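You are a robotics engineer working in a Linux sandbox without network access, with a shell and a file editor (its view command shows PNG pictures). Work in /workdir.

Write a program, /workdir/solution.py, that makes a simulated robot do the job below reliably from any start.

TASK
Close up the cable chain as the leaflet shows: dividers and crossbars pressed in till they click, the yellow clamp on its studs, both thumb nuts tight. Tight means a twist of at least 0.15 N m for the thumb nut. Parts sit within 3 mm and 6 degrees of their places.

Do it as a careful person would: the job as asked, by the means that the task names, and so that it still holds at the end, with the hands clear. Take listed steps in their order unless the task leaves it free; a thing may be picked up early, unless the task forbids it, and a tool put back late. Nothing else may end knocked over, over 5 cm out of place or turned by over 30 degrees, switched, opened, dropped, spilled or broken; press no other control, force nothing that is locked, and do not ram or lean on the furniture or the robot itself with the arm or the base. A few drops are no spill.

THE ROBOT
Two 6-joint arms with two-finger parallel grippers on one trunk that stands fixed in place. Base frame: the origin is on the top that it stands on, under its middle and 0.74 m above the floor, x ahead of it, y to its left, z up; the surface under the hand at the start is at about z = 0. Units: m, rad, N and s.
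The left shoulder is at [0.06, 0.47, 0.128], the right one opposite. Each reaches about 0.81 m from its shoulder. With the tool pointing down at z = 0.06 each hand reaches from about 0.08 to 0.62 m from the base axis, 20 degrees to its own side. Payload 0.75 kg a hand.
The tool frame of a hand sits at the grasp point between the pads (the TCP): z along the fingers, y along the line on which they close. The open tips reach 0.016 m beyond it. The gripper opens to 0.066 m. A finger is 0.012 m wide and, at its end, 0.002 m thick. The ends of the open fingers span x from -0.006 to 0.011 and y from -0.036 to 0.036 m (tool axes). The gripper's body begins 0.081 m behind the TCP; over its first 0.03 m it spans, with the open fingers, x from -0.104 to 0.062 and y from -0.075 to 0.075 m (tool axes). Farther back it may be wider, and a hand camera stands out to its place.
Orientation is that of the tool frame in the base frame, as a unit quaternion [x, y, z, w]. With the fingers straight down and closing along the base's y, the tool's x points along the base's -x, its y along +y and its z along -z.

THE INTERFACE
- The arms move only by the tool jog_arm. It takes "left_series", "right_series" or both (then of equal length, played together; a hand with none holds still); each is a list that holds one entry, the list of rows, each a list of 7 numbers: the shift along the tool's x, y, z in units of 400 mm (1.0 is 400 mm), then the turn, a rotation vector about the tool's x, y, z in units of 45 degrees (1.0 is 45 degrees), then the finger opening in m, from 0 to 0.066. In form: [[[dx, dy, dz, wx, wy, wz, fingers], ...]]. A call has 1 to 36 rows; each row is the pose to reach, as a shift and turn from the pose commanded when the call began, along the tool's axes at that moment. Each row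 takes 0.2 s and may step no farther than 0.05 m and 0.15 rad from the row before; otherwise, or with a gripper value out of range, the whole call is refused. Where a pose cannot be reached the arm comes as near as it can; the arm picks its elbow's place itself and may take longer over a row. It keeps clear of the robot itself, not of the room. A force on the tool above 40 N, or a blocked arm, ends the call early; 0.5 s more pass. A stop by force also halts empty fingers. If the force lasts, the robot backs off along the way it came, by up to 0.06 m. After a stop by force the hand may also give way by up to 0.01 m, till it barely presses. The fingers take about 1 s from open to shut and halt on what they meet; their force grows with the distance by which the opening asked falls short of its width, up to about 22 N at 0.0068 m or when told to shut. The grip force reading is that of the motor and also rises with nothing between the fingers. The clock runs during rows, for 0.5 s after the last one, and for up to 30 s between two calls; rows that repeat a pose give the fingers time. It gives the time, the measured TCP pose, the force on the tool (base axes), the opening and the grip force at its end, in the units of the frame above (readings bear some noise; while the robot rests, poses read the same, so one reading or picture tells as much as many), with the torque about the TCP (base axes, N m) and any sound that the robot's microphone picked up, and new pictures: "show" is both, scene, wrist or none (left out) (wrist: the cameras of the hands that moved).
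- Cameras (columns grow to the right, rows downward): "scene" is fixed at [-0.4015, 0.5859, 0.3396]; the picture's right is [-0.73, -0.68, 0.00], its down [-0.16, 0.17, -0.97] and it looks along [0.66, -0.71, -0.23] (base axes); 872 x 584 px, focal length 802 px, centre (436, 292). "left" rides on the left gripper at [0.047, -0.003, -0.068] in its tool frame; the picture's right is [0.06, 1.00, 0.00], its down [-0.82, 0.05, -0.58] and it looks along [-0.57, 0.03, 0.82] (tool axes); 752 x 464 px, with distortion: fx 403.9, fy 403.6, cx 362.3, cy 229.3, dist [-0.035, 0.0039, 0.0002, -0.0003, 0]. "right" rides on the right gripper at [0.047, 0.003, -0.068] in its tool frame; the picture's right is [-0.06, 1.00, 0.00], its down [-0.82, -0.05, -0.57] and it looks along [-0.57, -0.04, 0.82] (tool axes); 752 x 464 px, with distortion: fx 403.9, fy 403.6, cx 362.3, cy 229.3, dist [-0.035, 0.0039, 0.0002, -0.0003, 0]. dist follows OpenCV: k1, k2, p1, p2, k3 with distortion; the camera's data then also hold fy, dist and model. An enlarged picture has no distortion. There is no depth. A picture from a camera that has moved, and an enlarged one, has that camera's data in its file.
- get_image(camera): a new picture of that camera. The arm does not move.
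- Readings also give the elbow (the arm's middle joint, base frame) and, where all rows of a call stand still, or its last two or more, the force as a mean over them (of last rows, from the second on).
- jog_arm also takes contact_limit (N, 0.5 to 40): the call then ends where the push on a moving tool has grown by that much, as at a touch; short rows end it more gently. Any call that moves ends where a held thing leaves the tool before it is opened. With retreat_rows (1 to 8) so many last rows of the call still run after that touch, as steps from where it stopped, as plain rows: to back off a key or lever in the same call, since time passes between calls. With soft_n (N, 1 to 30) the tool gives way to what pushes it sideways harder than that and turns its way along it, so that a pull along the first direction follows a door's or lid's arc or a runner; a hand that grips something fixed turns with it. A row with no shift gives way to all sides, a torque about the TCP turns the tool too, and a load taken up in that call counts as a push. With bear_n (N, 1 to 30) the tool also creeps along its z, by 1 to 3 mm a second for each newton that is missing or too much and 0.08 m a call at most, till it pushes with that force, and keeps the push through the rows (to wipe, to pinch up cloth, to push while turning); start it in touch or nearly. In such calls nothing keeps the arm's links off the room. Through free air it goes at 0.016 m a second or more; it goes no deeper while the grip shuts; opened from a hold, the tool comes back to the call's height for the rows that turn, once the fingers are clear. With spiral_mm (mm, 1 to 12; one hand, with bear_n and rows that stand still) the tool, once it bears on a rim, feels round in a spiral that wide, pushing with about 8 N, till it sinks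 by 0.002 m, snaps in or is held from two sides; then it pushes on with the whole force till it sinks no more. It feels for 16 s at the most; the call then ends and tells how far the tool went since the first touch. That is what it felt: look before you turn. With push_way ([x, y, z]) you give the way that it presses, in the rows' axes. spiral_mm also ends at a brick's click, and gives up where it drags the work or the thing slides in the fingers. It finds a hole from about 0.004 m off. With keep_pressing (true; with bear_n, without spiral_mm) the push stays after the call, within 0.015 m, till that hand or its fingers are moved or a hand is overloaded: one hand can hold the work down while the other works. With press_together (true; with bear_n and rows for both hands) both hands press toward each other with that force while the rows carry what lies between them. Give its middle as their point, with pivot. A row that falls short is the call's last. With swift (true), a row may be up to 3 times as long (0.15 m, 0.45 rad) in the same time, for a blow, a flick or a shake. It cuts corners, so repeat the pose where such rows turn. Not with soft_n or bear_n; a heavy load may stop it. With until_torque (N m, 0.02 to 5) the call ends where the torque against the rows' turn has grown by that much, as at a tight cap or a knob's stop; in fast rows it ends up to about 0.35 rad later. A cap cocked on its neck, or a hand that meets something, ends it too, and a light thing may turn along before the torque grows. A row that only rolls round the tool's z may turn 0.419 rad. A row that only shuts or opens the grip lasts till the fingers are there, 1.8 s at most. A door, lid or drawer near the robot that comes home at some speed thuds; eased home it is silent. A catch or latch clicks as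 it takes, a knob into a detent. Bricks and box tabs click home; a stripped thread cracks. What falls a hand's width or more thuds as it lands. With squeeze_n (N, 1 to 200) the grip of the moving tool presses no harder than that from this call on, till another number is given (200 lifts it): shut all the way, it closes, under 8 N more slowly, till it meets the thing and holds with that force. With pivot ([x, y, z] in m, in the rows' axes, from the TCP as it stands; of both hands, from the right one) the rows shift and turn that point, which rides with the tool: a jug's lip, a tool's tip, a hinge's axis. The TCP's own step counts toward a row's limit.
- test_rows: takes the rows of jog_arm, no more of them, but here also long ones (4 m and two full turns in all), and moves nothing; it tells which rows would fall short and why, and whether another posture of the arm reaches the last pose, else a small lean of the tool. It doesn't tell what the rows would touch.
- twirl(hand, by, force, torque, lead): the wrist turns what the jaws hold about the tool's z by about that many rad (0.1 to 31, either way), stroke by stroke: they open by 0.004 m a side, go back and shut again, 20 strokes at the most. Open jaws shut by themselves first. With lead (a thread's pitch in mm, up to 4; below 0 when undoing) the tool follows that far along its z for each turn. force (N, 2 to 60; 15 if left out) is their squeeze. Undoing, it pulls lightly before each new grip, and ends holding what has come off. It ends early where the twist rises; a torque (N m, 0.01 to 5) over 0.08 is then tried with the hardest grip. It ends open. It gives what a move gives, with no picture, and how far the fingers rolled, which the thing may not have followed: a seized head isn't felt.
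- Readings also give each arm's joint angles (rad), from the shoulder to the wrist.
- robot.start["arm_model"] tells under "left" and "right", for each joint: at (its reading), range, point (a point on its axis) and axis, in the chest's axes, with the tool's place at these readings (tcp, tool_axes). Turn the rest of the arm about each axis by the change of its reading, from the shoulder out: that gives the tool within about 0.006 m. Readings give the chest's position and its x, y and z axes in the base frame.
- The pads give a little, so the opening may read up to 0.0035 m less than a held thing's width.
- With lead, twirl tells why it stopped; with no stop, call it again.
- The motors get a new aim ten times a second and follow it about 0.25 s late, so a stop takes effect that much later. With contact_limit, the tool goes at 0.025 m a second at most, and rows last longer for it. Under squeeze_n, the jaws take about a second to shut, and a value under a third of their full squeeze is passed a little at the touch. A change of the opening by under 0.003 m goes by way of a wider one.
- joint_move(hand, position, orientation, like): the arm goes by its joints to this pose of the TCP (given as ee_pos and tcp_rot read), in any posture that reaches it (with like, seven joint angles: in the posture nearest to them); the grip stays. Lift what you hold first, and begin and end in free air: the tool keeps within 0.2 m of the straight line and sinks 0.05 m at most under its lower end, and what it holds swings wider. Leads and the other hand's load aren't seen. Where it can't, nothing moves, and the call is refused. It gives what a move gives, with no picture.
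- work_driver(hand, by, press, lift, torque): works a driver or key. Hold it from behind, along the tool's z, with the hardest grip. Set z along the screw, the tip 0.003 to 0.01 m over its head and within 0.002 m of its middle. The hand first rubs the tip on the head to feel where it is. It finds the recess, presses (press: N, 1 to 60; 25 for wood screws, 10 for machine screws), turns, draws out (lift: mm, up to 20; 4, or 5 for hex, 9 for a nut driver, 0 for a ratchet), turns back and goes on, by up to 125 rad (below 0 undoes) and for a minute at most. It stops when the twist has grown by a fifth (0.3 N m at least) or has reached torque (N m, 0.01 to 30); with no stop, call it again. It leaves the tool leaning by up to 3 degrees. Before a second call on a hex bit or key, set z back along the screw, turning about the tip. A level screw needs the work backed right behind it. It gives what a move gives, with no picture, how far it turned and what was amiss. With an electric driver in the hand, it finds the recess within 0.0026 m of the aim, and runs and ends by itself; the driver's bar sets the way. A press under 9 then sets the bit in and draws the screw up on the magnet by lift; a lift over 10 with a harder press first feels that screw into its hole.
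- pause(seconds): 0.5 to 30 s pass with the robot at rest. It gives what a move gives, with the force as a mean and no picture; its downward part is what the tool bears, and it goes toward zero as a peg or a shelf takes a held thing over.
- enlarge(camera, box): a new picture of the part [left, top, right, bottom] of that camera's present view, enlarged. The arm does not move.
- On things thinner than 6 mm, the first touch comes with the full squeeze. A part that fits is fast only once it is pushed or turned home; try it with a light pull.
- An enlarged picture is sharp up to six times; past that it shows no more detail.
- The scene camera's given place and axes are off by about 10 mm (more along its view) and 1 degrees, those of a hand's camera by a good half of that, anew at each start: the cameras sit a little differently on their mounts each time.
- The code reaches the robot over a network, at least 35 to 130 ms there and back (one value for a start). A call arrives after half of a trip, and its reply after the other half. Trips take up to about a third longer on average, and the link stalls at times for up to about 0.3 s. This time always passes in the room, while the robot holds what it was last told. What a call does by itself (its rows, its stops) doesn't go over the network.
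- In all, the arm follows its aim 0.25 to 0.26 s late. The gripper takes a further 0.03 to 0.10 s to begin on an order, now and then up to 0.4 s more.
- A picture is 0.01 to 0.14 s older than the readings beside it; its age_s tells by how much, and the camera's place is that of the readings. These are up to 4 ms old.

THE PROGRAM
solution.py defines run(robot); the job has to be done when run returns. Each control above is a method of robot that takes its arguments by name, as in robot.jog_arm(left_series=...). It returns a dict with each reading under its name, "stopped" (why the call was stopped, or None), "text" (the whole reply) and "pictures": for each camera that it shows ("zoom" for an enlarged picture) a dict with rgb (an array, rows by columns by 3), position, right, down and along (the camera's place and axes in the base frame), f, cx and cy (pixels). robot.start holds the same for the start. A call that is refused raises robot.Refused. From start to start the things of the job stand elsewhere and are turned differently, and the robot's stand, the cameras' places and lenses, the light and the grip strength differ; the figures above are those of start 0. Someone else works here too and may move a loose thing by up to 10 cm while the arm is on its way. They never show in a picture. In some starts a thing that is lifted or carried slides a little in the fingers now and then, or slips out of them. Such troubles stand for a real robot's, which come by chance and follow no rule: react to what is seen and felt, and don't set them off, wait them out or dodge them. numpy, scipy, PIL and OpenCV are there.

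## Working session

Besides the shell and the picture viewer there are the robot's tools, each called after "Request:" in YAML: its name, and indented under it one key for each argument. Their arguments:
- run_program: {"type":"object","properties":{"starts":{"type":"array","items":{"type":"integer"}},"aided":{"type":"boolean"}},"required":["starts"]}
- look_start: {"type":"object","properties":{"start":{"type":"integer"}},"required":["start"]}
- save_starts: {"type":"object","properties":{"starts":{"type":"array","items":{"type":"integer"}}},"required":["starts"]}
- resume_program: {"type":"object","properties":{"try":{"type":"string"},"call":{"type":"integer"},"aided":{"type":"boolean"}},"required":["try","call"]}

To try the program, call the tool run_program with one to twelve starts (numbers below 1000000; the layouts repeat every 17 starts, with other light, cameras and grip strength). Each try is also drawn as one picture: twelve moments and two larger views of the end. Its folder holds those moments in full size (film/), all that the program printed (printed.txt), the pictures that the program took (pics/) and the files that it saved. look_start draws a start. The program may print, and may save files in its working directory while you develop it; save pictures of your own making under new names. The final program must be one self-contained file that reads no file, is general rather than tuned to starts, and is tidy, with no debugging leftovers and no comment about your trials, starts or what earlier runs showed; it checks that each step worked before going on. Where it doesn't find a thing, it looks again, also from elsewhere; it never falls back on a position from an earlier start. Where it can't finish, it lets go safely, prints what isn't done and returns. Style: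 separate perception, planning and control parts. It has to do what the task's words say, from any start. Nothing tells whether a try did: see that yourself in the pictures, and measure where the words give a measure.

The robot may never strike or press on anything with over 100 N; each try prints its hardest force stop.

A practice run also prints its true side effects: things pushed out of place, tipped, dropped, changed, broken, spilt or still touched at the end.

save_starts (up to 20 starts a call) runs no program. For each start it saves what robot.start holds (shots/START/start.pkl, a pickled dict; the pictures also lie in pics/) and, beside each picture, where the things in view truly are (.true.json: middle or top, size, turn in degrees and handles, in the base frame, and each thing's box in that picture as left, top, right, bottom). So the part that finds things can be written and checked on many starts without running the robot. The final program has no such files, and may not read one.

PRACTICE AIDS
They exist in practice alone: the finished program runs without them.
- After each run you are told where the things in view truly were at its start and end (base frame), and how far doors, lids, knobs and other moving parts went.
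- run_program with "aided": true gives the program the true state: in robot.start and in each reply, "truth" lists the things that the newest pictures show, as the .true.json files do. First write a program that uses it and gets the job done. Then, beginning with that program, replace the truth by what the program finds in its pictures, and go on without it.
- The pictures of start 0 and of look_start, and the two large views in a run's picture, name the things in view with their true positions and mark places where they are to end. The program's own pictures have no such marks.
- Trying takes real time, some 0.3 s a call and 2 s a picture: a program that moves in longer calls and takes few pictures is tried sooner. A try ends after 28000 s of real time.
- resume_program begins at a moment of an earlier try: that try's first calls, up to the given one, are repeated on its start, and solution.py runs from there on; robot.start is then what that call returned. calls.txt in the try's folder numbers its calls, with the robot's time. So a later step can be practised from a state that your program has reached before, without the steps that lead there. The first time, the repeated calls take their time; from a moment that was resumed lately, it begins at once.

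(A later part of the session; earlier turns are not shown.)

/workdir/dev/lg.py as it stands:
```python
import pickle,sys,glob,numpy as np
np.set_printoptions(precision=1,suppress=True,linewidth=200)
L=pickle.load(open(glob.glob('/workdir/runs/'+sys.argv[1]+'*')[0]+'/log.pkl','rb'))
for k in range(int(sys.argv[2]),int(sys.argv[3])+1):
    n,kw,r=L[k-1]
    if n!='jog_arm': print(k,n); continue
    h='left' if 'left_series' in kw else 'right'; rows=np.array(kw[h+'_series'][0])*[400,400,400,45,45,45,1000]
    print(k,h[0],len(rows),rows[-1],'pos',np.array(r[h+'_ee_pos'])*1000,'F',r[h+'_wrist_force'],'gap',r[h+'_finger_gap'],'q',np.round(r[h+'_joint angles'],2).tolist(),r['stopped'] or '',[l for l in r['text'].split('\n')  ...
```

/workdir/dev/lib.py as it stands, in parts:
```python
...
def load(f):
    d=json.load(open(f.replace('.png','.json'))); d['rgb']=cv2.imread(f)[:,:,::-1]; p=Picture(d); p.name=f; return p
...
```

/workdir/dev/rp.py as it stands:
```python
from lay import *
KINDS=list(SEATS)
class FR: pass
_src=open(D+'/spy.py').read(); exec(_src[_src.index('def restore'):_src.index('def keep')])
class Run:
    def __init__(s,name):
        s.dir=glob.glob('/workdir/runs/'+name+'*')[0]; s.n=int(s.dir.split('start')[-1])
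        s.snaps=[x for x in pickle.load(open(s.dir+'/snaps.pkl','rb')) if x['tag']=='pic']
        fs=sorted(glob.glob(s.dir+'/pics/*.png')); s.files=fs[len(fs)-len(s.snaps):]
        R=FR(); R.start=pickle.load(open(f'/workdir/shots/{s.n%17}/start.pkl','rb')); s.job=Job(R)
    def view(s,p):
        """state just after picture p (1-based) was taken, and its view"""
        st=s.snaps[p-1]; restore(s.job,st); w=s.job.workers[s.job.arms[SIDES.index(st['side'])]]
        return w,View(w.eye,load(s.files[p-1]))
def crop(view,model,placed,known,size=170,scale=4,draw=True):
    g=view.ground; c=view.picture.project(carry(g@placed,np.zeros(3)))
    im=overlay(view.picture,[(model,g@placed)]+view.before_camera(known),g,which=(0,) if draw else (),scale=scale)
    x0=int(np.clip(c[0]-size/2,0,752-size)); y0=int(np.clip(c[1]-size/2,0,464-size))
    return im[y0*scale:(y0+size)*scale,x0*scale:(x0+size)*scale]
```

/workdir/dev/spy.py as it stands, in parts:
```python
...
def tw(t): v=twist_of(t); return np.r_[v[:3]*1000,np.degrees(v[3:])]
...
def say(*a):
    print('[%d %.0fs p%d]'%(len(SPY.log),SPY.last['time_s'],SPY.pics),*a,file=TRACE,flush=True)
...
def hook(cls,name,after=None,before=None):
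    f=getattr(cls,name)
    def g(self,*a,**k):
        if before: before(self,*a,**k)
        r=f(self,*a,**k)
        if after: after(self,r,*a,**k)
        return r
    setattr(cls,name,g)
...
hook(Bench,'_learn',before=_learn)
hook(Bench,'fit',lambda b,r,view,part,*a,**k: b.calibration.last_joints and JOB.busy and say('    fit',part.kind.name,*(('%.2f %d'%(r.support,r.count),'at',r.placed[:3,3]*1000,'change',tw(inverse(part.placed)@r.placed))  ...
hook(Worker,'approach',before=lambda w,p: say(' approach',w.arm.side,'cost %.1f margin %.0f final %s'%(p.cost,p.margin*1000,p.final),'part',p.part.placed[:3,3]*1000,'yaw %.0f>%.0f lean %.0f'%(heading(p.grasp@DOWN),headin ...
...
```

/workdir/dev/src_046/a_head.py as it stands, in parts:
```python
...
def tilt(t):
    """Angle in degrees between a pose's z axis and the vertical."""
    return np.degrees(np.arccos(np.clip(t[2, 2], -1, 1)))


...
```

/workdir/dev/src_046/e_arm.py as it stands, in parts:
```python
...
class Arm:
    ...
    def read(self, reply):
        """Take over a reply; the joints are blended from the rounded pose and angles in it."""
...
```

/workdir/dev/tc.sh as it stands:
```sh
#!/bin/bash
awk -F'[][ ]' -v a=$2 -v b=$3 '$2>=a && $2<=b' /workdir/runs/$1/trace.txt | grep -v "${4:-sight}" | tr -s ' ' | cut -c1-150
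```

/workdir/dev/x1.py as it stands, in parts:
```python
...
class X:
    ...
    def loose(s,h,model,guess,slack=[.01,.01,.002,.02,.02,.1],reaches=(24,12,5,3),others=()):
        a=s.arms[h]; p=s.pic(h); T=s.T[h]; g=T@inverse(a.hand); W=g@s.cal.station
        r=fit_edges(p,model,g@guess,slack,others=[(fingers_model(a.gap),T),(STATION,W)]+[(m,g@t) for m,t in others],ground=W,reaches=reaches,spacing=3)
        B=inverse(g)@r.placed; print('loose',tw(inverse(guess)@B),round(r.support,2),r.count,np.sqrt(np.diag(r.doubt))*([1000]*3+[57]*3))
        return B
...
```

```bash
cd /workdir/dev; grep -n "MISHAP\|=====" ../runs/049_start217/trace.txt | tr -s ' ' | cut -c1-110 | tail -12; awk -F'[][ ]' '$2>=295' ../runs/049_start217/trace.txt | tr -s ' ' | cut -c1-150 | grep -v "move\|aim"
```

```text
190:[158 258s p37] ===== crossbar [ 0. -150. 50.]
244:[203 325s p45] ===== crossbar [ 0. -90. 50.]
288:[235 372s p51] ===== crossbar [ 0. -30. 50.]
322:[265 410s p56] ===== crossbar [ 0. 30. 50.]
353:[293 442s p61] ===== crossbar [ 0. 90. 50.]
369:[306 458s p64] MISHAP missed the crossbar
372:[310 462s p64] ===== crossbar [ 0. 90. 50.]
413:[313 464s p65] MISHAP a crossbar is not where it was
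416:[317 471s p65] ===== crossbar [ 0. 90. 50.]
520:[338 538s p72] MISHAP a crossbar is not where it was
523:[342 544s p72] ===== crossbar [ 0. 90. 50.]
599:[346 555s p73] MISHAP a crossbar is not where it was
[296 446s p62] sight 0.73 152 [-0.2 -1. 0.5]
[296 446s p62] fit crossbar 1.00 120 at [-179.8 253. 6.2] change [ 0. -0.5 -1.9 -2.6 -18.3 0.5]
[297 446s p62] approach left cost 4.1 margin 1 final True part [-179.8 253. 6.2] yaw -69>0 lean 0
[299 451s p63] sight 0.77 147 [-0.5 -0.3 0.8]
[299 451s p63] fit crossbar 0.70 136 at [-180.4 253.8 8.4] change [ 0.6 0.9 2.2 1. 0. -0.2]
[301 453s p64] sight 0.83 96 [ 0.5 -0.8 0.4]
[301 453s p64] sight 0.79 95 [ 0.7 -1. 0.3]
[301 453s p64] fit crossbar 1.00 222 at [-180.1 252.7 7.6] change [-0.3 -1.1 -0.7 0.7 0.3 -0.2]
[304 456s p64] sink 12.6 2N tips [-182.7 263.2 5.9] F [-3.3 1.3 8.7]
[306 458s p64] MISHAP missed the crossbar
[306 458s p64] RECOVER
[310 462s p64] ===== crossbar [ 0. 90. 50.]
[311 462s p64] approach left cost 0.8 margin 6 final True part [-180.1 252.7 7.6] yaw -68>0 lean 0
[313 464s p65] sight 0.74 186 [ 0.3 -0.5 0.4]
[313 464s p65] fit crossbar NONE at [-180.1 252.7 7.6]
[313 464s p65] fit crossbar NONE at [-184.2 266.5 22.3]
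[313 464s p65] fit crossbar NONE at [-194. 275.7 43.4]
[313 464s p65] fit crossbar NONE at [-186.7 268.9 27.7]
[313 464s p65] fit crossbar NONE at [-189.2 271.2 33. ]
[313 464s p65] fit crossbar NONE at [-199.1 280.4 54.3]
[313 464s p65] fit crossbar NONE at [-179.5 262.2 12.2]
[313 464s p65] fit crossbar NONE at [-184.7 267. 23.3]
[313 464s p65] fit crossbar NONE at [-198.2 279.6 52.3]
[313 464s p65] fit crossbar NONE at [-185.7 267.9 25.5]
[313 464s p65] fit crossbar NONE at [-195.9 277.4 47.4]
[313 464s p65] fit crossbar NONE at [-198.1 279.5 52.2]
[313 464s p65] fit crossbar NONE at [-205.7 286.6 68.6]
[313 464s p65] fit crossbar NONE at [-187.6 269.7 29.6]
[313 464s p65] fit crossbar NONE at [-179.1 261.8 11.3]
[313 464s p65] fit crossbar NONE at [-199.5 280.8 55.2]
[313 464s p65] fit crossbar NONE at [-196.7 278.2 49.3]
[313 464s p65] fit crossbar NONE at [-191.7 273.6 38.5]
[313 464s p65] fit crossbar NONE at [-214.3 294.6 87. ]
[313 464s p65] fit crossbar NONE at [-206.6 287.4 70.5]
[313 464s p65] fit crossbar NONE at [-202.9 284. 62.5]
[313 464s p65] fit crossbar NONE at [-186.2 268.4 26.6]
[313 464s p65] fit crossbar NONE at [-193.8 275.5 42.9]
[313 464s p65] fit crossbar NONE at [-192.4 274.2 39.9]
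[313 464s p65] fit crossbar NONE at [-194. 275.7 43.4]
[313 464s p65] fit crossbar NONE at [-189.2 271.2 32.9]
[313 464s p65] fit crossbar NONE at [-197.9 279.3 51.8]
[313 464s p65] fit crossbar NONE at [-175.8 258.8 4.2]
[313 464s p65] fit crossbar NONE at [-181.1 263.7 15.6]
[313 464s p65] fit crossbar NONE at [-195.5 277. 46.5]
[313 464s p65] fit crossbar NONE at [-179.7 262.4 12.7]
[313 464s p65] fit crossbar NONE at [-181.1 263.7 15.7]
[313 464s p65] fit crossbar NONE at [-177.4 260.2 7.5]
[313 464s p65] fit crossbar NONE at [-185.5 267.7 25. ]
[313 464s p65] fit crossbar NONE at [-198.5 279.9 53.1]
[313 464s p65] fit crossbar NONE at [-182.3 264.8 18.2]
[313 464s p65] fit crossbar NONE at [-188.2 270.2 30.8]
[313 464s p65] MISHAP a crossbar is not where it was
[313 464s p65] RECOVER
[317 471s p65] ===== crossbar [ 0. 90. 50.]
[317 471s p65] SEARCH crossbar [-180.1 252.7 7.6]
[319 476s p66] sight 0.88 132 [ 0.7 -0.7 -0.7]
[319 476s p66] fit crossbar 0.74 165 at [-179.6 257.9 23.5] change [ -7.6 2.2 0.2 -0.2 -0.8 -19.3]
[319 476s p66] fit crossbar 0.76 194 at [-180.1 253.8 22.1] change [ 5.4 -2.4 2.4 3.1 2.6 -17.6]
[319 476s p66] fit crossbar NONE at [-179.3 256.4 27.2]
[319 476s p66] fit crossbar 0.96 95 at [-180.6 257.5 17.2] change [ 1.2 1.5 -0.4 0.9 -14.4 -1.3]
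[319 476s p66] fit crossbar NONE at [-179.1 255.6 68.6]
[319 476s p66] fit crossbar 0.98 112 at [-179. 256.5 11.7] change [ 5.7 0.2 0.2 -1.9 0.7 5.9]
[319 476s p66] fit crossbar NONE at [-179.3 256.3 33.2]
[319 476s p66] fit crossbar NONE at [-179.3 256.4 30. ]
[319 476s p66] fit crossbar NONE at [-179.4 256.7 12.2]
[319 476s p66] fit crossbar NONE at [-179.1 255.6 69.1]
[319 476s p66] fit crossbar NONE at [-179.4 256.6 18.6]
[319 476s p66] fit crossbar NONE at [-179.1 255.6 71.1]
[319 476s p66] fit crossbar 0.72 160 at [-182.5 258.2 23.2] change [ 4.7 1.7 6.5 1.9 -23.8 -6.4]
[319 476s p66] fit crossbar NONE at [-179.3 256.5 25. ]
[319 476s p66] fit crossbar NONE at [-179. 255.3 81.8]
[319 476s p66] fit crossbar NONE at [-179.3 256.4 26.8]
[319 476s p66] fit crossbar NONE at [-179.3 256.2 36.6]
[319 476s p66] fit crossbar NONE at [-179.4 256.7 12.9]
[319 476s p66] fit crossbar NONE at [-179.3 256.4 26.8]
[319 476s p66] fit crossbar NONE at [-178.8 254.4 128. ]
[319 476s p66] fit crossbar NONE at [-179.4 256.7 13.7]
[319 476s p66] fit crossbar NONE at [-179.4 256.6 16.2]
[319 476s p66] fit crossbar NONE at [-179.3 256.5 23.7]
[319 476s p66] fit crossbar NONE at [-179.3 256.4 26.1]
[319 476s p66] fit crossbar NONE at [-179.1 255.6 69. ]
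[319 476s p66] fit crossbar NONE at [-179. 255.4 81.5]
[319 476s p66] fit crossbar NONE at [-179.3 256.3 32.5]
[319 476s p66] fit crossbar NONE at [-179.4 256.7 13.3]
[319 476s p66] fit crossbar NONE at [-179.3 256.5 24. ]
[319 476s p66] fit crossbar NONE at [-179.4 256.5 23.3]
[319 476s p66] fit crossbar NONE at [-179.3 256.5 25.3]
[319 476s p66] fit crossbar NONE at [-179.1 255.5 72.7]
[319 476s p66] fit crossbar NONE at [-179.2 255.9 52.8]
[319 476s p66] fit crossbar NONE at [-178.8 254.4 130.2]
[319 476s p66] fit crossbar NONE at [-179.1 255.6 67.2]
[319 476s p66] fit crossbar NONE at [-179.2 256. 49.5]
[321 491s p67] sight 0.70 138 [-0. -0. -0.5]
[321 491s p67] fit crossbar 0.89 165 at [-182.9 254.2 7.7] change [-14.3 -3.1 -0. -4.7 8.2 12.1]
[323 496s p68] sight 0.69 122 [-0.1 -0.4 -0.1]
[323 496s p68] fit crossbar 0.87 168 at [-181.6 255. 7.8] change [ 0.5 0.3 -1.5 0.4 -8.2 5.3]
[325 508s p69] sight 0.68 116 [ 0.3 -0.6 0. ]
[325 508s p69] sight 0.68 116 [ 0.6 -0.9 0.6]
[325 508s p69] fit crossbar 0.72 171 at [-178.5 257.1 13.1] change [ 5.9 0.9 -2.6 -0.1 -8.2 -0.3]
[327 514s p70] sight 0.67 111 [ 0.3 -0.5 0.7]
[327 514s p70] sight 0.70 113 [ 0.8 -0.9 1.4]
[327 514s p70] fit crossbar 0.68 235 at [-174.8 259.8 20.2] change [ 7.3 1.3 -4.1 0.1 -6.2 0.4]
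[329 527s p71] sight 0.68 120 [ 0. 0.1 -0.5]
[329 527s p71] sight 0.68 120 [-0.1 0.1 -0.6]
[329 527s p71] fit crossbar 0.66 220 at [-174.6 260. 22. ] change [ 1.8 0.1 -0.4 -0.8 -0.2 -1.4]
[333 532s p71] sink 7.7 0N tips [-175.2 260.4 31.1] F [-2.8 2.4 2.5]
[334 532s p71] sink 1.0 2N tips [-175.5 260.9 29.7] F [0.4 1.6 2.7]
[336 536s p71] inspect
[338 538s p72] sight 0.70 117 [ 0.1 -0.5 -0.1]
[338 538s p72] sight 0.74 124 [ 0.4 -0.9 -0.2]
[338 538s p72] fit crossbar NONE at [-149.6 260. 22. ]
[338 538s p72] fit crossbar 0.70 126 at [-191.2 268.1 2.3] change [ 7.6 -0. 2.9 -1.6 -16.7 0.6]
[338 538s p72] fit crossbar NONE at [-181.2 267.5 22.9]
[338 538s p72] fit crossbar NONE at [-172.8 266.7 34.3]
[338 538s p72] fit crossbar NONE at [-184.6 267.8 18.2]
[338 538s p72] fit crossbar NONE at [-178.8 267.2 26.2]
[338 538s p72] fit crossbar 0.77 165 at [-174.7 268.6 21.8] change [ 0.9 0. 7.1 9.1 10.8 -12.1]
[338 538s p72] fit crossbar NONE at [-162. 265.6 48.9]
[338 538s p72] fit crossbar NONE at [-168.8 266.3 39.7]
[338 538s p72] fit crossbar 0.78 168 at [-174.7 270.1 22.6] change [ 7.8 0.3 -1.5 -14.6 -1.6 19.3]
[338 538s p72] fit crossbar NONE at [-162.7 265.6 47.9]
[338 538s p72] fit crossbar NONE at [-169.2 266.3 39.2]
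[338 538s p72] fit crossbar NONE at [-168.6 266.2 40. ]
[338 538s p72] fit crossbar NONE at [-179.4 267.3 25.3]
[338 538s p72] fit crossbar NONE at [-166.6 266. 42.7]
[338 538s p72] fit crossbar NONE at [-178.8 267.3 26.1]
[338 538s p72] fit crossbar NONE at [-170.8 266.4 37. ]
[338 538s p72] fit crossbar NONE at [-170.4 266.4 37.4]
[338 538s p72] fit crossbar 0.74 170 at [-170.6 261. 29.3] change [-3.6 3.6 5.5 9. 15.6 22.9]
[338 538s p72] fit crossbar 0.80 110 at [-191.6 270. -1.6] change [-3.8 -0.2 5.5 -0.8 -9.1 1.8]
[338 538s p72] fit crossbar 0.76 64 at [-168.5 262.8 35. ] change [ 3.4 3. -1.3 1.3 -1.2 -5.9]
[338 538s p72] fit crossbar NONE at [-182.5 267.6 21.1]
[338 538s p72] fit crossbar NONE at [-195.2 268.9 4. ]
[338 538s p72] fit crossbar NONE at [-183.3 267.7 20.1]
[338 538s p72] fit crossbar NONE at [-167. 266.1 42.1]
[338 538s p72] fit crossbar NONE at [-192.2 268.6 8.1]
[338 538s p72] fit crossbar NONE at [-186.8 268. 15.4]
[338 538s p72] fit crossbar 0.89 128 at [-186.4 269.1 8.2] change [ -9.2 0.1 -3.6 -1.3 -21.3 6.5]
[338 538s p72] fit crossbar 0.78 65 at [-178. 271.3 15.4] change [-7.8 -0.9 -0.5 -2.2 -0.2 -0.6]
[338 538s p72] fit crossbar NONE at [-167.7 266.1 41.1]
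[338 538s p72] fit crossbar NONE at [-144. 263.8 73.2]
[338 538s p72] fit crossbar NONE at [-189.1 268.3 12.2]
[338 538s p72] fit crossbar NONE at [-169.1 266.3 39.2]
[338 538s p72] fit crossbar NONE at [-185.5 267.9 17. ]
[338 538s p72] fit crossbar 0.75 170 at [-172.1 261.3 27.4] change [ 1.7 -7.7 2.6 0.5 4.8 16.8]
[338 538s p72] fit crossbar NONE at [-167.2 266.1 41.8]
[338 538s p72] fit crossbar NONE at [-179.9 267.4 24.6]
[338 538s p72] MISHAP a crossbar is not where it was
[338 538s p72] RECOVER
[342 544s p72] ===== crossbar [ 0. 90. 50.]
[343 544s p72] approach left cost 0.7 margin 6 final True part [-178. 271.3 15.4] yaw 119>0 lean 0
[346 555s p73] fit crossbar NONE at [-178. 271.3 15.4]
[346 555s p73] fit crossbar 0.72 101 at [-178.4 253.2 20.8] change [-1. 3.5 0.8 -1.5 -7.6 1. ]
[346 555s p73] fit crossbar 0.71 190 at [-178.8 256.6 12. ] change [ 10. 3.9 2.8 -2.1 -17.4 -14.6]
[346 555s p73] fit crossbar 0.72 173 at [-185. 264.2 11.8] change [-38.9 7.5 0. 0.3 0.5 -35.6]
[346 555s p73] fit crossbar NONE at [-177.8 251.6 17.4]
[346 555s p73] fit crossbar NONE at [-166.4 246.6 45.4]
[346 555s p73] fit crossbar NONE at [-172.4 249.2 30.8]
[346 555s p73] fit crossbar NONE at [-174.3 250.1 26.2]
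[346 555s p73] fit crossbar NONE at [-155.5 241.8 72.5]
[346 555s p73] fit crossbar NONE at [-166.8 246.8 44.6]
[346 555s p73] fit crossbar NONE at [-172.1 249.1 31.6]
[346 555s p73] fit crossbar NONE at [-179.4 252.3 13.5]
[346 555s p73] fit crossbar NONE at [-179.7 252.5 12.7]
[346 555s p73] fit crossbar NONE at [-177.4 251.4 18.4]
[346 555s p73] fit crossbar NONE at [-164.3 245.7 50.6]
[346 555s p73] fit crossbar NONE at [-149.2 239.1 87.9]
[346 555s p73] fit crossbar NONE at [-167.3 247. 43.2]
[346 555s p73] fit crossbar NONE at [-172.6 249.3 30.3]
[346 555s p73] fit crossbar NONE at [-180.4 252.8 11. ]
[346 555s p73] fit crossbar NONE at [-177.3 251.4 18.8]
[346 555s p73] fit crossbar NONE at [-173.5 249.7 28. ]
[346 555s p73] fit crossbar NONE at [-173.1 249.5 29.1]
[346 555s p73] fit crossbar NONE at [-143.6 236.6 101.8]
[346 555s p73] fit crossbar NONE at [-173.6 249.8 27.9]
[346 555s p73] fit crossbar NONE at [-178.4 251.9 16.1]
[346 555s p73] fit crossbar NONE at [-169.2 247.9 38.6]
[346 555s p73] fit crossbar NONE at [-181.5 253.2 8.5]
[346 555s p73] fit crossbar NONE at [-170.9 248.6 34.5]
[346 555s p73] fit crossbar NONE at [-141.4 235.7 107.2]
[346 555s p73] fit crossbar NONE at [-179.9 252.5 12.4]
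[346 555s p73] fit crossbar NONE at [-173. 249.5 29.2]
[346 555s p73] fit crossbar NONE at [-178.6 252. 15.4]
[346 555s p73] fit crossbar NONE at [-164.9 246. 49.3]
[346 555s p73] fit crossbar NONE at [-179.2 252.2 13.9]
[346 555s p73] fit crossbar NONE at [-161.3 244.4 58. ]
[346 555s p73] fit crossbar NONE at [-161.7 244.6 57.1]
[346 555s p73] fit crossbar NONE at [-166.3 246.6 45.9]
[346 555s p73] fit crossbar NONE at [-438.6 159.7 26. ]
[346 555s p73] fit crossbar NONE at [-496.6 148.9 -2.6]
[346 555s p73] fit crossbar NONE at [-503.5 147.6 -6. ]
[346 555s p73] fit crossbar NONE at [-492.5 149.6 -0.6]
[346 555s p73] fit crossbar NONE at [-513. 145.8 -10.7]
[346 555s p73] fit crossbar NONE at [-509.3 146.5 -8.9]
[346 555s p73] fit crossbar NONE at [-492.2 149.7 -0.5]
[346 555s p73] fit crossbar NONE at [-486.4 150.8 2.4]
[346 555s p73] fit crossbar NONE at [-454.9 156.6 17.9]
[346 555s p73] fit crossbar NONE at [-502.6 147.7 -5.6]
[346 555s p73] fit crossbar NONE at [-528.6 142.9 -18.4]
[346 555s p73] fit crossbar NONE at [-520.7 144.4 -14.5]
[346 555s p73] fit crossbar NONE at [-494.3 149.3 -1.5]
[346 555s p73] fit crossbar NONE at [-488.4 150.4 1.4]
[346 555s p73] fit crossbar NONE at [-488. 150.5 1.6]
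[346 555s p73] fit crossbar NONE at [-494.3 149.3 -1.5]
[346 555s p73] fit crossbar NONE at [-475.9 152.7 7.6]
[346 555s p73] fit crossbar NONE at [-525.2 143.5 -16.7]
[346 555s p73] fit crossbar NONE at [-493.2 149.5 -0.9]
[346 555s p73] fit crossbar NONE at [-519.4 144.6 -13.8]
[346 555s p73] fit crossbar NONE at [-504.1 147.5 -6.3]
[346 555s p73] fit crossbar NONE at [-444.5 158.6 23. ]
[346 555s p73] fit crossbar NONE at [-473.8 153.1 8.6]
[346 555s p73] fit crossbar NONE at [-466.8 154.4 12. ]
[346 555s p73] fit crossbar NONE at [-522.7 144. -15.5]
[346 555s p73] fit crossbar NONE at [-515.1 145.4 -11.7]
[346 555s p73] fit crossbar NONE at [-518.8 144.7 -13.5]
[346 555s p73] fit crossbar NONE at [-463.7 155. 13.6]
[346 555s p73] fit crossbar NONE at [-467.9 154.2 11.5]
[346 555s p73] fit crossbar NONE at [-482.2 151.5 4.5]
[346 555s p73] fit crossbar NONE at [-510. 146.4 -9.2]
[346 555s p73] fit crossbar NONE at [-450.9 157.4 19.9]
[346 555s p73] fit crossbar NONE at [-502.7 147.7 -5.6]
[346 555s p73] fit crossbar NONE at [-482.4 151.5 4.4]
[346 555s p73] fit crossbar NONE at [-490.4 150. 0.4]
[346 555s p73] fit crossbar NONE at [-507.6 146.8 -8.1]
[346 555s p73] MISHAP a crossbar is not where it was
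[346 555s p73] RECOVER
```

```bash
cd /workdir/dev; cat t32.py; python3 - <<'E'
s=open('spy.py').read()
s=s.replace("hook(Bench,'fit',lambda b,r,view,part,*a,**k: b.calibration.last_joints and JOB.busy and say(","QUIET=[]\nhook(Bench,'discover',lambda b,r,views,kind,**k: [JOB.busy and say('    found',p.kind.name,tw(p.placed),'tilt %.0f'%tilt(p.placed)) for p in b.loose[QUIET.pop():]],lambda b,*a,**k: QUIET.append(len(b.loose)))\nhook(Bench,'fit',lambda b,r,view,part,*a,**k: b.calibration.last_joints and JOB.busy and not QUIET and say(")
open('spy.py','w').write(s)
E
python3 t32.py 049_start217:62 049_start217:63 049_start217:64 049_start217:65 049_start217:66 049_start217:67
```

```text
from rp import *
ims=[]
for a in sys.argv[1:]:
    name,p=a.split(':'); R=Run(name); w,v=R.view(int(p)); B=R.job.bench; B.sight(v,[(w.load.kind.model,v.hand@w.grip)] if w.load else [])
    if w.load: part=Part(w.load.kind,v.hand@w.grip)
    else: part=min(B.loose,key=lambda q:np.linalg.norm(q.placed[:3,3]-carry(v.hand,FINGERTIP)))
    f=B.fit(v,part,STRAYS,(16,6,3)); P=f.placed if f else part.placed; print(a,tw(part.placed),f and (tw(f.placed),f.support,f.count))
    ims.append(overlay(v.picture,[(part.kind.model,v.ground@P)]+v.before_camera(B.known([part])),v.ground,scale=1))
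cv2.imwrite('/tmp/m.png',montage(ims,2))
049_start217:62 [-180.17  253.41    8.05    2.26   -4.88   21.53] (array([-180.22,  253.8 ,    7.73,    4.09,  -23.89,   21.59]), np.float64(0.9657000780892682), np.int64(158))
049_start217:63 [-179.82  253.01    6.17    3.14  -23.47   21.43] (array([-180.57,  253.98,    8.61,    4.26,  -23.47,   21.42]), np.float64(0.696911630731341), np.int64(135))
049_start217:64 [-180.44  253.75    8.37    4.17  -23.26   21.43] (array([-180.06,  252.98,    7.8 ,    4.88,  -22.83,   21.36]), np.float64(1.0), np.int64(221))
049_start217:65 [-180.07  252.73    7.58    4.82  -22.79   21.36] None
049_start217:66 [-285.01 -111.95    7.48    0.22    0.15   -0.62] None
049_start217:67 [-180.14  253.82   22.05   28.03  -75.2     4.58] (array([-183.51,  254.  ,    6.56,   14.7 ,  -68.73,   13.98]), np.float64(0.8117631100543419), np.int64(165))
```

View /tmp/m.png

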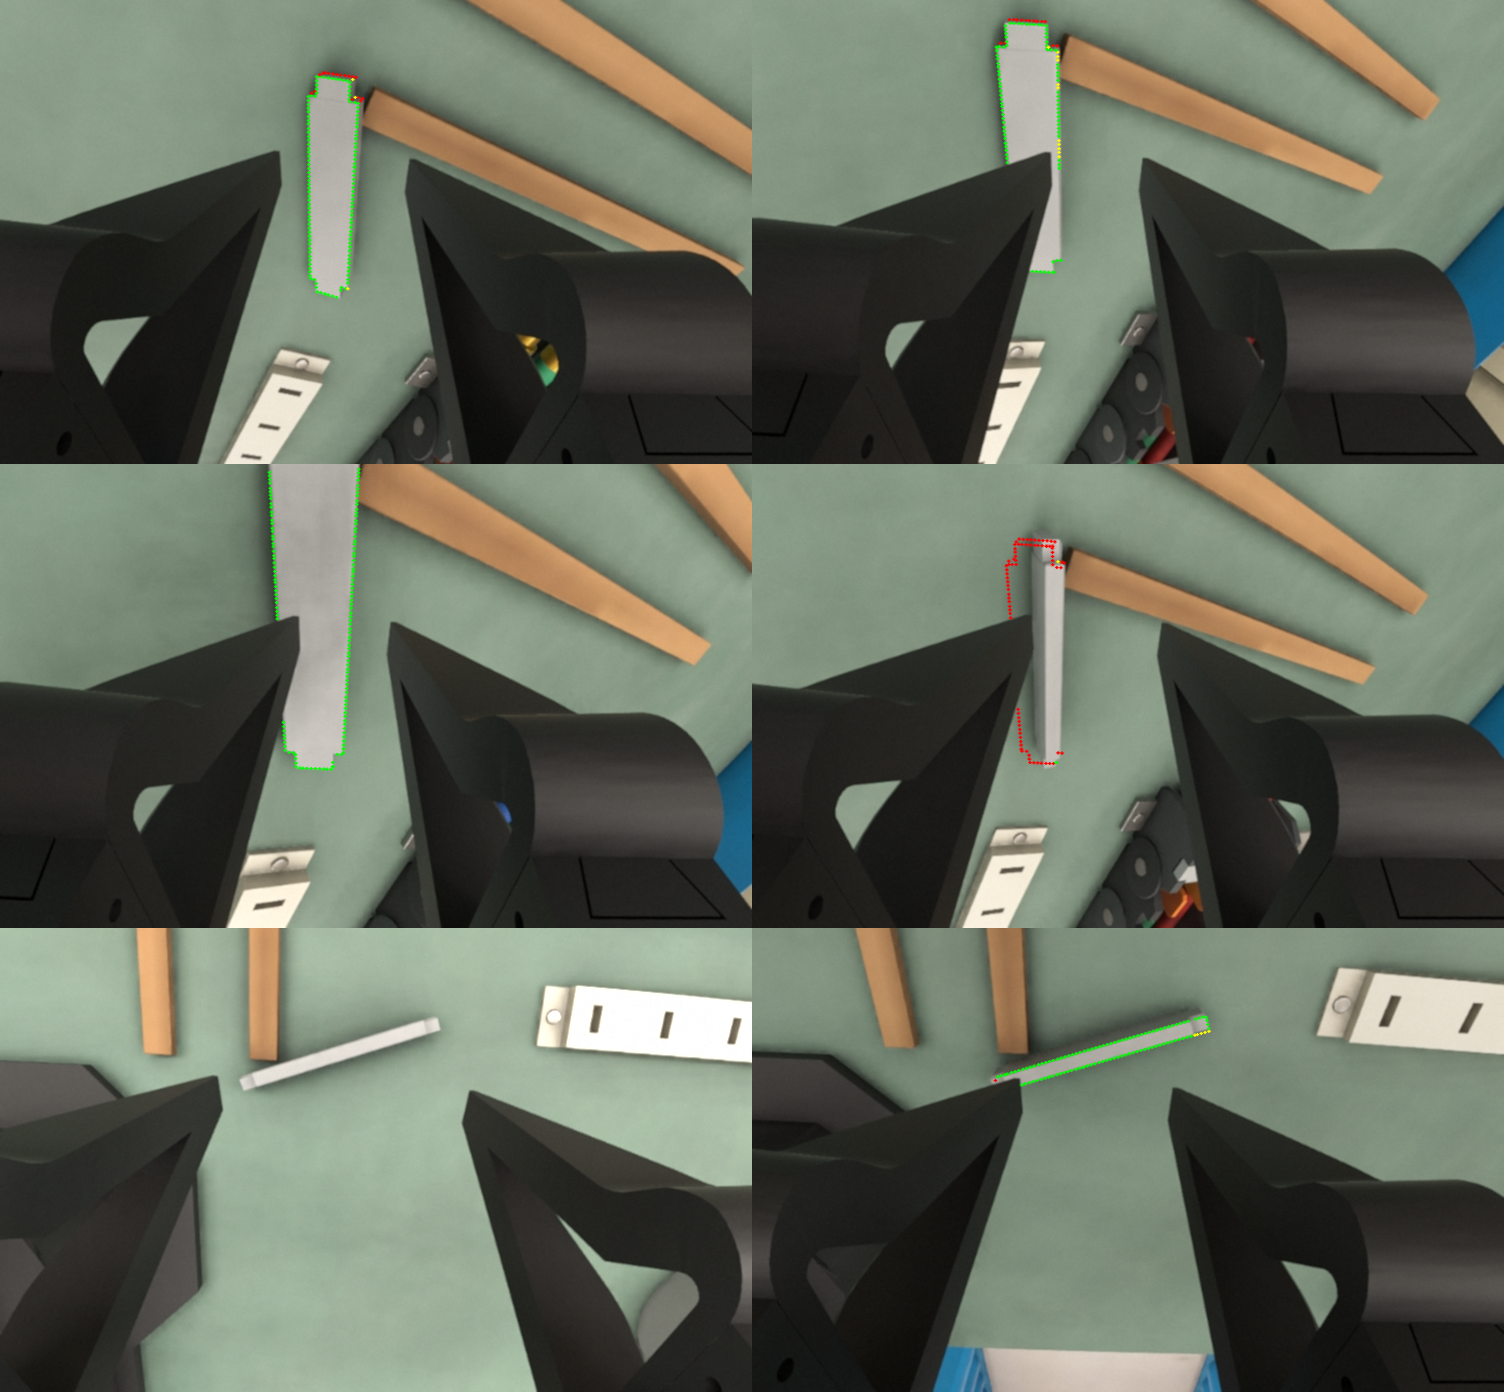

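```bash
cd /workdir/dev; grep -n "MISHAP" ../runs/049_start220/trace.txt | tr -s ' ' | cut -c1-110 | head -2; a=$(grep -m1 MISHAP ../runs/049_start220/trace.txt | cut -c2-4); ./tc.sh 049_start220 $((a-12)) $((a+12)) "sight\|NONE"; tail -8 ../runs/049_start220/trace.txt | tr -s ' '| cut -c1-150; python3 lg.py 049_start220 $((a-3)) $((a+1)) | cut -c1-260
```

```text
308:[273 390s p55] MISHAP left arm is held up
324:[290 400s p57] MISHAP left arm is held up
[261 376s p54] fit crossbar 0.99 279 at [ 0.1 -29.8 51.2] change [ 0.3 0.3 -0.6 -0.6 1.7 -0. ]
[261 376s p54] press_on
[262 378s p54] move l off [ 1.1 -0. 1.6] bias [ 0. -3. 1. -0. 2. 2.]
[263 379s p54] aim 0 calls [0.7 0.8 0. ]
[264 380s p54] sink 9.5 0N tips [ 1.2 -29.3 57.4] F [-2.3 5.1 0.1]
[265 381s p54] ! heard: snap
[265 381s p54] sink 1.0 6N tips [ 0.5 -28.8 53.7] F [-3.9 6.9 3.9]
[266 382s p54] move l off [-0.2 1.1 -0.2] bias [ 0. -3. -0. -0. 2. 2.]
[266 382s p54] ===== crossbar [ 0. 30. 50.]
[267 382s p54] self-collision [-242.4 264.4 15.4]
[268 382s p54] self-collision [-225. 225. 15.]
[269 382s p54] approach left cost 2.0 margin 6 final True part [-105.8 330.9 6.5] yaw -90>0 lean 0
[270 388s p54] move l off [0.7 0.7 1.6] bias [ 3. -3. 1. -0. 0. 4.]
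[271 388s p55] fit crossbar 0.89 244 at [-107.3 332.4 11.3] change [-1.3 1.4 5. 1.5 2.4 0.4]
[272 389s p55] ! left hand out of reach, approached as far as the arm can: row 2 (row 2: the arm would meet the robot's body; short by 0.011 m and 0.0
[273 390s p55] MISHAP left arm is held up
[273 390s p55] RECOVER
[277 393s p55] move l off [-1.2 0.1 -1.2] bias [ 3. -2. -1. -0. 1. 4.]
[277 393s p55] ===== crossbar [ 0. 30. 50.]
[278 393s p55] self-collision [-242.4 264.4 15.4]
[280 393s p55] self-collision [-107.2 311. 25.5]
[282 393s p55] self-collision [-107.2 308.2 25.7]
[283 393s p55] approach left cost 1.9 margin 6 final True part [-107.3 332.4 11.3] yaw -90>180 lean 10
[284 396s p55] move l off [ 0.7 -0.8 0.6] bias [ 2. -2. -0. -0. 1. 2.]
[285 396s p56] fit crossbar 0.80 236 at [-107. 332.2 11. ] change [ 0.3 -0.2 -0.3 -0.6 -0.2 0. ]
[403 509s p71] move l off [ 1.3 -2.3 0.1] bias [-0. -2. 1. -2. 2. 2.]
[405 510s p71] aim 1 calls [-0.6 0.1 -0. ]
[406 511s p71] sink 7.9 0N tips [-0.4 89.8 57.2] F [-0.7 0. 3.2]
[407 512s p71] sink 1.0 6N tips [-1. 90.5 54.6] F [-1.3 0.6 3.8]
[408 513s p71] ! heard: snap
[408 513s p71] sink 1.0 10N tips [-1.1 90.7 53.6] F [ 4.3 -4.4 12.1]
[409 514s p71] move l off [-0.5 1. 0.3] bias [-0. -1. 1. -2. -0. 2.]
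[410 517s p71] move l off [-2.4 0.9 -1.3] bias [-1. 0. -2. -2. -1. -0.]
270 l 19 [115.9 390.1  11.5   0.    1.5  90.9  33.8] pos [202.7 433.   92.6] F [-1.6, -0.3, 3.8] gap 0.034 q [0.3, -0.67, 0.0, 2.61, -0.04, 1.17, -1.28]  []
271 get_image
272 l 4 [-1.3 -4.1 47.4  2.3  1.4  0.5 33.8] pos [202.2 432.4  71.1] F [0.1, 1.3, 5.7] gap 0.034 q [0.31, -0.61, 0.0, 2.66, -0.04, 1.08, -1.26]  []
273 joint_move
274 joint_move
```

```bash
cd /workdir/dev; grep -n "MISHAP\|=====" ../runs/049_start225/trace.txt | tr -s ' ' | cut -c1-110 | tail -14; a=$(grep -m1 MISHAP ../runs/049_start222/trace.txt | cut -c2-4); grep MISHAP ../runs/049_start222/trace.txt
```

```text
158:[137 218s p32] ===== divider [ -17. -150. 23.]
182:[157 242s p36] ===== crossbar [ 0. -150. 50.]
237:[204 313s p44] ===== crossbar [ 0. -90. 50.]
273:[233 353s p49] ===== crossbar [ 0. -30. 50.]
309:[262 388s p54] ===== crossbar [ 0. 30. 50.]
341:[295 425s p59] ===== crossbar [ 0. 90. 50.]
357:[308 442s p62] MISHAP cannot see the crossbar in the fingers
361:[310 445s p62] MISHAP left arm stopped in row 7 (left hand): the held thing left the tool; the commanded p
362:[313 448s p62] ===== crossbar [ 0. 90. 50.]
417:[325 480s p66] MISHAP missed the crossbar
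420:[329 484s p66] ===== crossbar [ 0. 90. 50.]
433:[338 494s p69] MISHAP missed the crossbar
436:[342 498s p69] ===== crossbar [ 0. 90. 50.]
524:[414 570s p80] MISHAP the crossbar does not go home
[209 338s p47]  MISHAP a crossbar is not where it was
[311 466s p64]  MISHAP left arm is held up
[369 522s p73]  MISHAP the crossbar does not go in
```

```bash
cd /workdir/dev; grep -E "approach|MISHAP|reach|self-coll" ../runs/049_start220/trace.txt | awk -F'[][ ]' '$2>=285' | tr -s ' ' | cut -c1-125 | head -40; python3 - <<'E'
import pickle
L=pickle.load(open('/workdir/runs/049_start220/log.pkl','rb'))
for i in (266,267,271,277,279,281):
    n,kw,r=L[i]; print(i+1,n,[l for l in r['text'].split('\n') if 'row' in l][:1])
E
./tc.sh 049_start222 304 311 "sight\|NONE"
```

```text
[286 397s p56] ! left hand out of reach, approached as far as the arm can: row 2 (row 2: the arm would meet the robot's body;
[289 399s p57] ! left hand out of reach, approached as far as the arm can: row 2 (row 2: the arm would meet the robot's body;
[290 400s p57] MISHAP left arm is held up
[295 404s p57] self-collision [-242.4 264.4 15.4]
[297 404s p57] self-collision [-106.8 310.6 25.9]
[299 404s p57] self-collision [-106.8 307.8 26.2]
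[299 404s p57] approach left cost 2.0 margin 6 final True part [-106.8 332. 11.7] yaw -90>180 lean -10
[302 408s p58] ! left hand out of reach, approached as far as the arm can: row 2 (row 2: the arm would meet the robot's body;
[303 409s p58] MISHAP left arm is held up
[310 413s p58] self-collision [-107.1 310.5 25.6]
[311 413s p58] self-collision [-107.1 307.6 25.8]
[312 413s p58] self-collision [-107.1 313.2 24.9]
[314 413s p58] approach left cost 2.2 margin 6 final True part [-107.4 331.9 11.4] yaw -90>0 lean 0
[317 417s p59] ! left hand out of reach, approached as far as the arm can: row 2 (row 2: the arm would meet the robot's body;
[318 418s p59] MISHAP left arm is held up
[323 421s p59] self-collision [-242.4 264.4 15.4]
[325 421s p59] self-collision [-107.2 311.4 25.5]
[326 421s p59] self-collision [-107.2 308.5 25.7]
[327 421s p59] approach left cost 2.1 margin 6 final True part [-107.4 332.7 11.2] yaw 90>0 lean 10
[330 431s p60] ! left hand out of reach, approached as far as the arm can: row 3 (row 3: the arm would meet the robot's body;
[333 432s p61] ! left hand out of reach, approached as far as the arm can: row 1 (row 1: the arm would meet the robot's body;
[334 433s p61] MISHAP left arm is held up
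[341 437s p61] self-collision [-108.5 311.3 25.4]
[342 437s p61] self-collision [-108.5 308.5 25.5]
[343 437s p61] self-collision [-235.1 247.9 15.3]
[344 437s p61] approach left cost 2.1 margin 6 final True part [-108.6 333. 11.7] yaw 90>0 lean 0
[347 441s p62] ! left hand out of reach, approached as far as the arm can: row 3 (row 3: the arm would meet the robot's body;
[350 443s p63] ! left hand out of reach, approached as far as the arm can: row 2 (row 2: the arm would meet the robot's body;
[351 444s p63] MISHAP left arm is held up
[358 447s p63] self-collision [-108.4 311.2 25.8]
[359 447s p63] self-collision [-108.4 308.4 25.9]
[360 447s p63] self-collision [-235.1 247.9 15.3]
[360 447s p63] approach left cost 2.4 margin 6 final True part [-233.8 244.8 1.2] yaw 114>0 lean 0
[366 463s p65] ! left hand out of reach, approached as far as the arm can: row 2 (row 2: joint 6 at its end (1 is at the shou
[371 470s p65] ! left hand out of reach, approached as far as the arm can: row 12 (row 12: the arm would meet the robot's bod
[372 471s p65] MISHAP left arm refused a move: row 1 steps farther than a row can; nothing moved
[381 486s p66] self-collision [-108.5 354.2 26.4]
[382 486s p66] self-collision [-108.4 311.2 25.8]
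[382 486s p66] approach left cost 0.4 margin 6 final True part [-151.6 -87.1 15.6] yaw -0>0 lean 0
267 test_rows ["left hand would fall short: row 3 (row 3: the arm would meet the robot's body; short by 0.018 m and 0.052 rad; no clear posture reaches the last pose from here; it does with the tool turned by [0.105, 0.244, 0.017] rad about the base axes)"]
268 test_rows ['left hand would fall short: row 3 (row 3: joint 6 at its end (1 is at the shoulder); short by 0.01 m and 0.314 rad; another posture of the arm reaches the last pose)']
272 jog_arm ["left hand out of reach, approached as far as the arm can: row 2 (row 2: the arm would meet the robot's body; short by 0.011 m and 0.017 rad)"]
278 test_rows ["left hand would fall short: row 3 (row 3: the arm would meet the robot's body; short by 0.04 m and 0.087 rad; no clear posture reaches the last pose from here; it does with the tool turned by [0.244, 0.105, 0.017] rad about the base axes)"]
280 test_rows ["left hand would fall short: row 3 (row 3: the arm would meet the robot's body; short by 0.031 m and 0.96 rad; no clear posture reaches the last pose from here; it does with the tool turned by [0.017, 0.262, 0.0] rad about the base axes)"]
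282 test_rows ["left hand would fall short: row 3 (row 3: the arm would meet the robot's body; short by 0.025 m and 0.716 rad; no clear posture reaches the last pose from here; it does with the tool turned by [-0.175, 0.192, 0.035] rad about the base axes)"]
[304 459s p63] self-collision [-222. 332.4 17.9]
[306 459s p63] approach left cost 1.9 margin 6 final True part [-216.4 311.8 3.6] yaw -75>0 lean 10
[307 463s p63] ! left hand out of reach, approached as far as the arm can: row 15 (row 15: the arm would meet the robot's body; short by 0.01 m and 0.
[308 464s p63] move l off [-2.7 -1.3 10. ] bias [-3. -0. -3. 1. 2. -1.]
[309 464s p64] fit crossbar 0.94 205 at [-215.4 310.4 2.7] change [ 0.6 -1.6 -0.9 -0.7 1. -0. ]
[310 465s p64] ! left hand out of reach, approached as far as the arm can: row 1 (row 1: the arm would meet the robot's body; short by 0.022 m and 0.0
[311 466s p64] MISHAP left arm is held up
[311 466s p64] RECOVER
```

```bash
cd /workdir/dev; ./tc.sh 049_start225 295 420 "sight\|NONE\|move\|aim" | awk '!(/fit cross/ && seen[$1]++>1)' | cut -c1-130
```

```text
[295 425s p59] ===== crossbar [ 0. 90. 50.]
[296 425s p59] self-collision [-230.1 319.8 16.1]
[297 425s p59] approach left cost 2.9 margin 6 final True part [-228.9 315.1 2.4] yaw -79>0 lean 10
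[299 430s p60] fit crossbar 0.99 207 at [-229.4 316.9 3.1] change [-0.2 1.7 0.8 4.9 2. 0.2]
[301 432s p61] fit crossbar 0.90 269 at [-229.6 315.9 3.1] change [-0.4 -1. 0.1 0.9 0.7 -0.1]
[303 434s p61] sink 2.1 0N tips [-231.8 321.9 2.2] F [-1.5 8.4 10.9]
[306 437s p61] picked gap 20.8 [-0.3 0. 0.8 0. -1. 0. ]
[308 442s p62] MISHAP cannot see the crossbar in the fingers
[308 442s p62] RECOVER
[308 442s p62] lay_down
[309 444s p62] ! stopped in row 7 (left hand): the held thing left the tool; the commanded pose is now the None
[310 445s p62] MISHAP left arm stopped in row 7 (left hand): the held thing left the tool; the commanded pose is now the measured 
[313 448s p62] ===== crossbar [ 0. 90. 50.]
[313 448s p62] SEARCH crossbar [-111.4 23.8 93.1]
[317 464s p64] fit crossbar 0.88 138 at [-13.3 127.5 43.3] change [ -2.2 -12.1 2.6 -11.2 -30.4 -5.3]
[317 464s p64] approach left cost 5.7 margin 1 final True part [-13.3 127.5 43.3] yaw 4>0 lean -10
[319 474s p65] fit crossbar 0.72 107 at [-13.9 126.6 45.7] change [-0.3 1.5 2.2 -0.9 -0.8 -0.3]
[321 476s p66] fit crossbar 0.76 200 at [-13.4 126.6 45.3] change [-0.1 -0.6 -0.2 0.4 2. 0.1]
[323 478s p66] sink 19.9 2N tips [-39.1 126.4 52.4] F [-0.8 -0.8 3. ]
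[325 480s p66] MISHAP missed the crossbar
[325 480s p66] RECOVER
[329 484s p66] ===== crossbar [ 0. 90. 50.]
[329 484s p66] approach left cost 3.7 margin 6 final True part [-13.4 126.6 45.3] yaw 2>0 lean -20
[331 487s p67] fit crossbar 0.57 83 at [-16.6 131.4 52.1] change [ 6.3 4.5 4.3 -6.4 0.8 2.2]
[331 487s p67] approach left cost 0.8 margin 6 final True part [-16.6 131.4 52.1] yaw 5>0 lean -10
[333 489s p68] fit crossbar 0.57 79 at [-14.7 131.5 51.2] change [-0.2 -2. -0.5 0.6 3.6 -0.1]
[335 491s p69] fit crossbar 0.56 112 at [-11.4 132.1 58.4] change [ 1.3 -1.8 7.6 3.1 -8.2 -0.6]
[338 494s p69] MISHAP missed the crossbar
[338 494s p69] RECOVER
[342 498s p69] ===== crossbar [ 0. 90. 50.]
[342 498s p69] approach left cost 0.2 margin 6 final True part [-11.4 132.1 58.4] yaw 7>0 lean 0
[344 500s p70] fit crossbar 0.86 146 at [ -6.1 125.3 44.7] change [-10.7 -7.8 -9.3 4.8 11.1 -2.7]
[344 500s p70] approach left cost 2.3 margin 6 final True part [ -6.1 125.3 44.7] yaw 6>0 lean 0
[346 502s p71] fit crossbar 0.85 184 at [ -5.9 125.4 43.9] change [ 0. -0.4 -0.7 -0.4 3.2 -0.2]
[348 504s p72] fit crossbar 0.82 243 at [ -5.7 125.5 43.3] change [ 0.1 -0.4 -0.4 0.2 0.2 0.1]
[350 506s p72] sink 2.5 0N tips [-43.6 122.3 55.4] F [-3.6 3.9 3.2]
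[353 509s p72] picked gap 21.1 [ 0.1 0. 0.4 0. -0. 0. ]
[355 511s p73] fit crossbar 0.93 216 at [ 0.7 90. 85.8] change [-0.4 -1. 0.5 -2.6 0.5 -0.5]
[357 513s p74] fit crossbar 0.95 253 at [-0.3 90.8 64.1] change [-0. -0. -0.3 0.1 0.2 -0. ]
[359 515s p74] sink 9.1 0N load [-0. 0.1 5.8 0.1 0.5 0. ] F [-2.5 2.2 1.9]
[360 516s p74] sink 3.0 3N load [-0.2 0. 3.4 0.2 0.6 -0. ] F [ 0.4 -2.1 4.4]
[362 517s p75] fit crossbar 0.95 251 at [ 0.1 90.2 63.6] change [ 0. -0. 0.4 -0.5 -0.1 0. ]
[365 520s p75] sink 7.3 0N load [-0.7 0.8 7.5 -0.1 -0.5 -0.3] F [-0.6 -0.5 5.6]
[366 521s p75] sink 3.0 3N load [-0.8 0.4 7. -0.2 -0.5 -0.3] F [ 2.5 -4.1 6.9]
[368 522s p76] fit crossbar 0.97 254 at [-2.3 92.7 61.1] change [ 0. -0. 1. -1.4 -0.6 0. ]
[370 524s p76] sink 5.9 0N load [ 0.4 0.1 6.2 0.5 -1.4 0.2] F [-2.3 1.7 1.4]
[371 525s p76] sink 3.0 3N load [-0.4 0.2 3. 0.6 -1.1 0.1] F [-2.2 -1.2 0.7]
[371 525s p76] release
[374 528s p76] inspect
[376 529s p77] fit crossbar 0.78 176 at [-1.1 90.3 51.6] change [ 0.1 0.7 -1.4 -0.6 -0.4 0.1]
[376 529s p77] press_on
[380 535s p77] sink 9.3 0N tips [ 0.3 89.8 57.3] F [-0.4 1.3 2.5]
[381 536s p77] sink 1.0 6N tips [-0.5 90.8 54.1] F [-2.9 2.1 2.8]
[382 537s p77] sink 1.0 10N tips [-0.5 90.9 53.8] F [ 0.9 -0.8 14.5]
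[383 538s p77] sink 1.0 14N tips [-0.5 90.9 53.8] F [ 4. -5. 18.6]
[384 538s p77] sink 1.0 18N tips [-0.5 90.9 53.7] F [ 6.7 -6.6 26.1]
[385 540s p77] sink 1.0 22N tips [-0.5 90.9 53.7] F [ 8.6 -9.3 28.9]
[386 540s p77] sink 1.0 27N tips [-0.5 90.8 53.6] F [ 8.5 -9.4 32.8]
[387 542s p77] inspect
[389 543s p78] fit crossbar 0.84 201 at [-1.2 90.3 50.6] change [-0.1 0.1 -1. 1.5 2.1 -0.1]
[389 543s p78] press_on
[392 547s p78] sink 8.2 0N tips [-37.9 90.7 55.3] F [-5.4 6.2 0. ]
[393 548s p78] sink 1.0 6N tips [-37.8 90.9 54. ] F [-3.6 4.9 5.7]
[394 549s p78] sink 1.0 10N tips [-37.8 90.9 53.8] F [ 1.4 0.6 14.6]
[395 550s p78] sink 1.0 14N tips [-37.8 90.9 53.8] F [ 1.3 -3. 19.6]
[396 551s p78] sink 1.0 18N tips [-37.8 90.9 53.7] F [ 4.4 -3.8 22.4]
[397 552s p78] sink 1.0 22N tips [-37.8 90.9 53.7] F [ 2.5 -3.3 26. ]
[398 553s p78] sink 1.0 27N tips [-37.8 90.9 53.7] F [ 2.8 -2.6 28.4]
[399 554s p78] inspect
[401 556s p79] fit crossbar 0.89 172 at [-2.2 90.3 51.4] change [-0. 0.9 0.7 1.2 -1.3 0. ]
[401 556s p79] press_on
[405 561s p79] sink 9.8 0N tips [37.2 90.6 57.7] F [-2. 0.8 3.3]
[406 562s p79] sink 1.0 6N tips [36.9 91.1 53.7] F [-0.7 0.3 5.3]
[407 563s p79] sink 1.0 10N tips [36.9 91.1 53.4] F [ 3. -3.6 14.2]
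[408 564s p79] sink 1.0 14N tips [36.9 91.1 53.3] F [ 0.5 -0.8 19. ]
[409 565s p79] sink 1.0 18N tips [36.9 91.1 53.3] F [ 1.3 -1.3 20. ]
[410 566s p79] sink 1.0 22N tips [36.9 91.1 53.2] F [ 3.6 -3.6 27.5]
[411 567s p79] sink 1.0 27N tips [36.8 91.1 53.3] F [ 8.1 -9.3 36.6]
[412 568s p79] inspect
[414 570s p80] fit crossbar 0.81 208 at [-3.5 90.4 51.3] change [ 0.1 1.3 -0.1 -1.8 -1.4 -0. ]
[414 570s p80] MISHAP the crossbar does not go home
[414 570s p80] RECOVER
```

```bash
cd /workdir/dev; python3 - <<'E'
import pickle
L=pickle.load(open('/workdir/runs/049_start225/log.pkl','rb'))
for i,(n,kw,r) in enumerate(L):
    if i>280 and 'heard' in r['text']: print(i+1,n,r.get('heard'))
E
python3 t32.py 049_start225:61 049_start225:62 049_start225:64 049_start225:72 049_start225:74 049_start225:80; ls ../shots/0 ../start0 ../pics | head -20
```

```text
294 jog_arm snap
049_start225:61 [-229.39  316.88    3.08   -0.38    0.28   10.64] (array([-229.4 ,  316.11,    3.11,    0.43,    0.99,   10.55]), np.float64(0.9068462401514173), np.int64(270))
049_start225:62 [-1.54 89.49 79.93  0.13  0.08 90.05] None
049_start225:64 [-238.08  -63.71    7.6    -0.35   -0.12   -0.78] None
049_start225:72 [ -5.95 125.37  43.87  16.78  14.55  93.82] (array([ -5.69, 125.47,  43.35,  16.6 ,  15.04,  93.92]), np.float64(0.8199063679348979), np.int64(246))
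049_start225:74 [-0.39 90.86 64.41 -0.09  0.02 90.24] (array([-0.33, 90.84, 64.09, -0.22,  0.35, 90.23]), np.float64(0.950800997518672), np.int64(253))
049_start225:80 [-2.19 90.26 51.35  0.94  0.59 90.06] (array([-3.52, 90.37, 51.27,  0.58, -1.91, 90.03]), np.float64(0.781888803629808), np.int64(208))
../pics:
m1.png
m2.png

../shots/0:
pics
start.pkl

../start0:
pics
```

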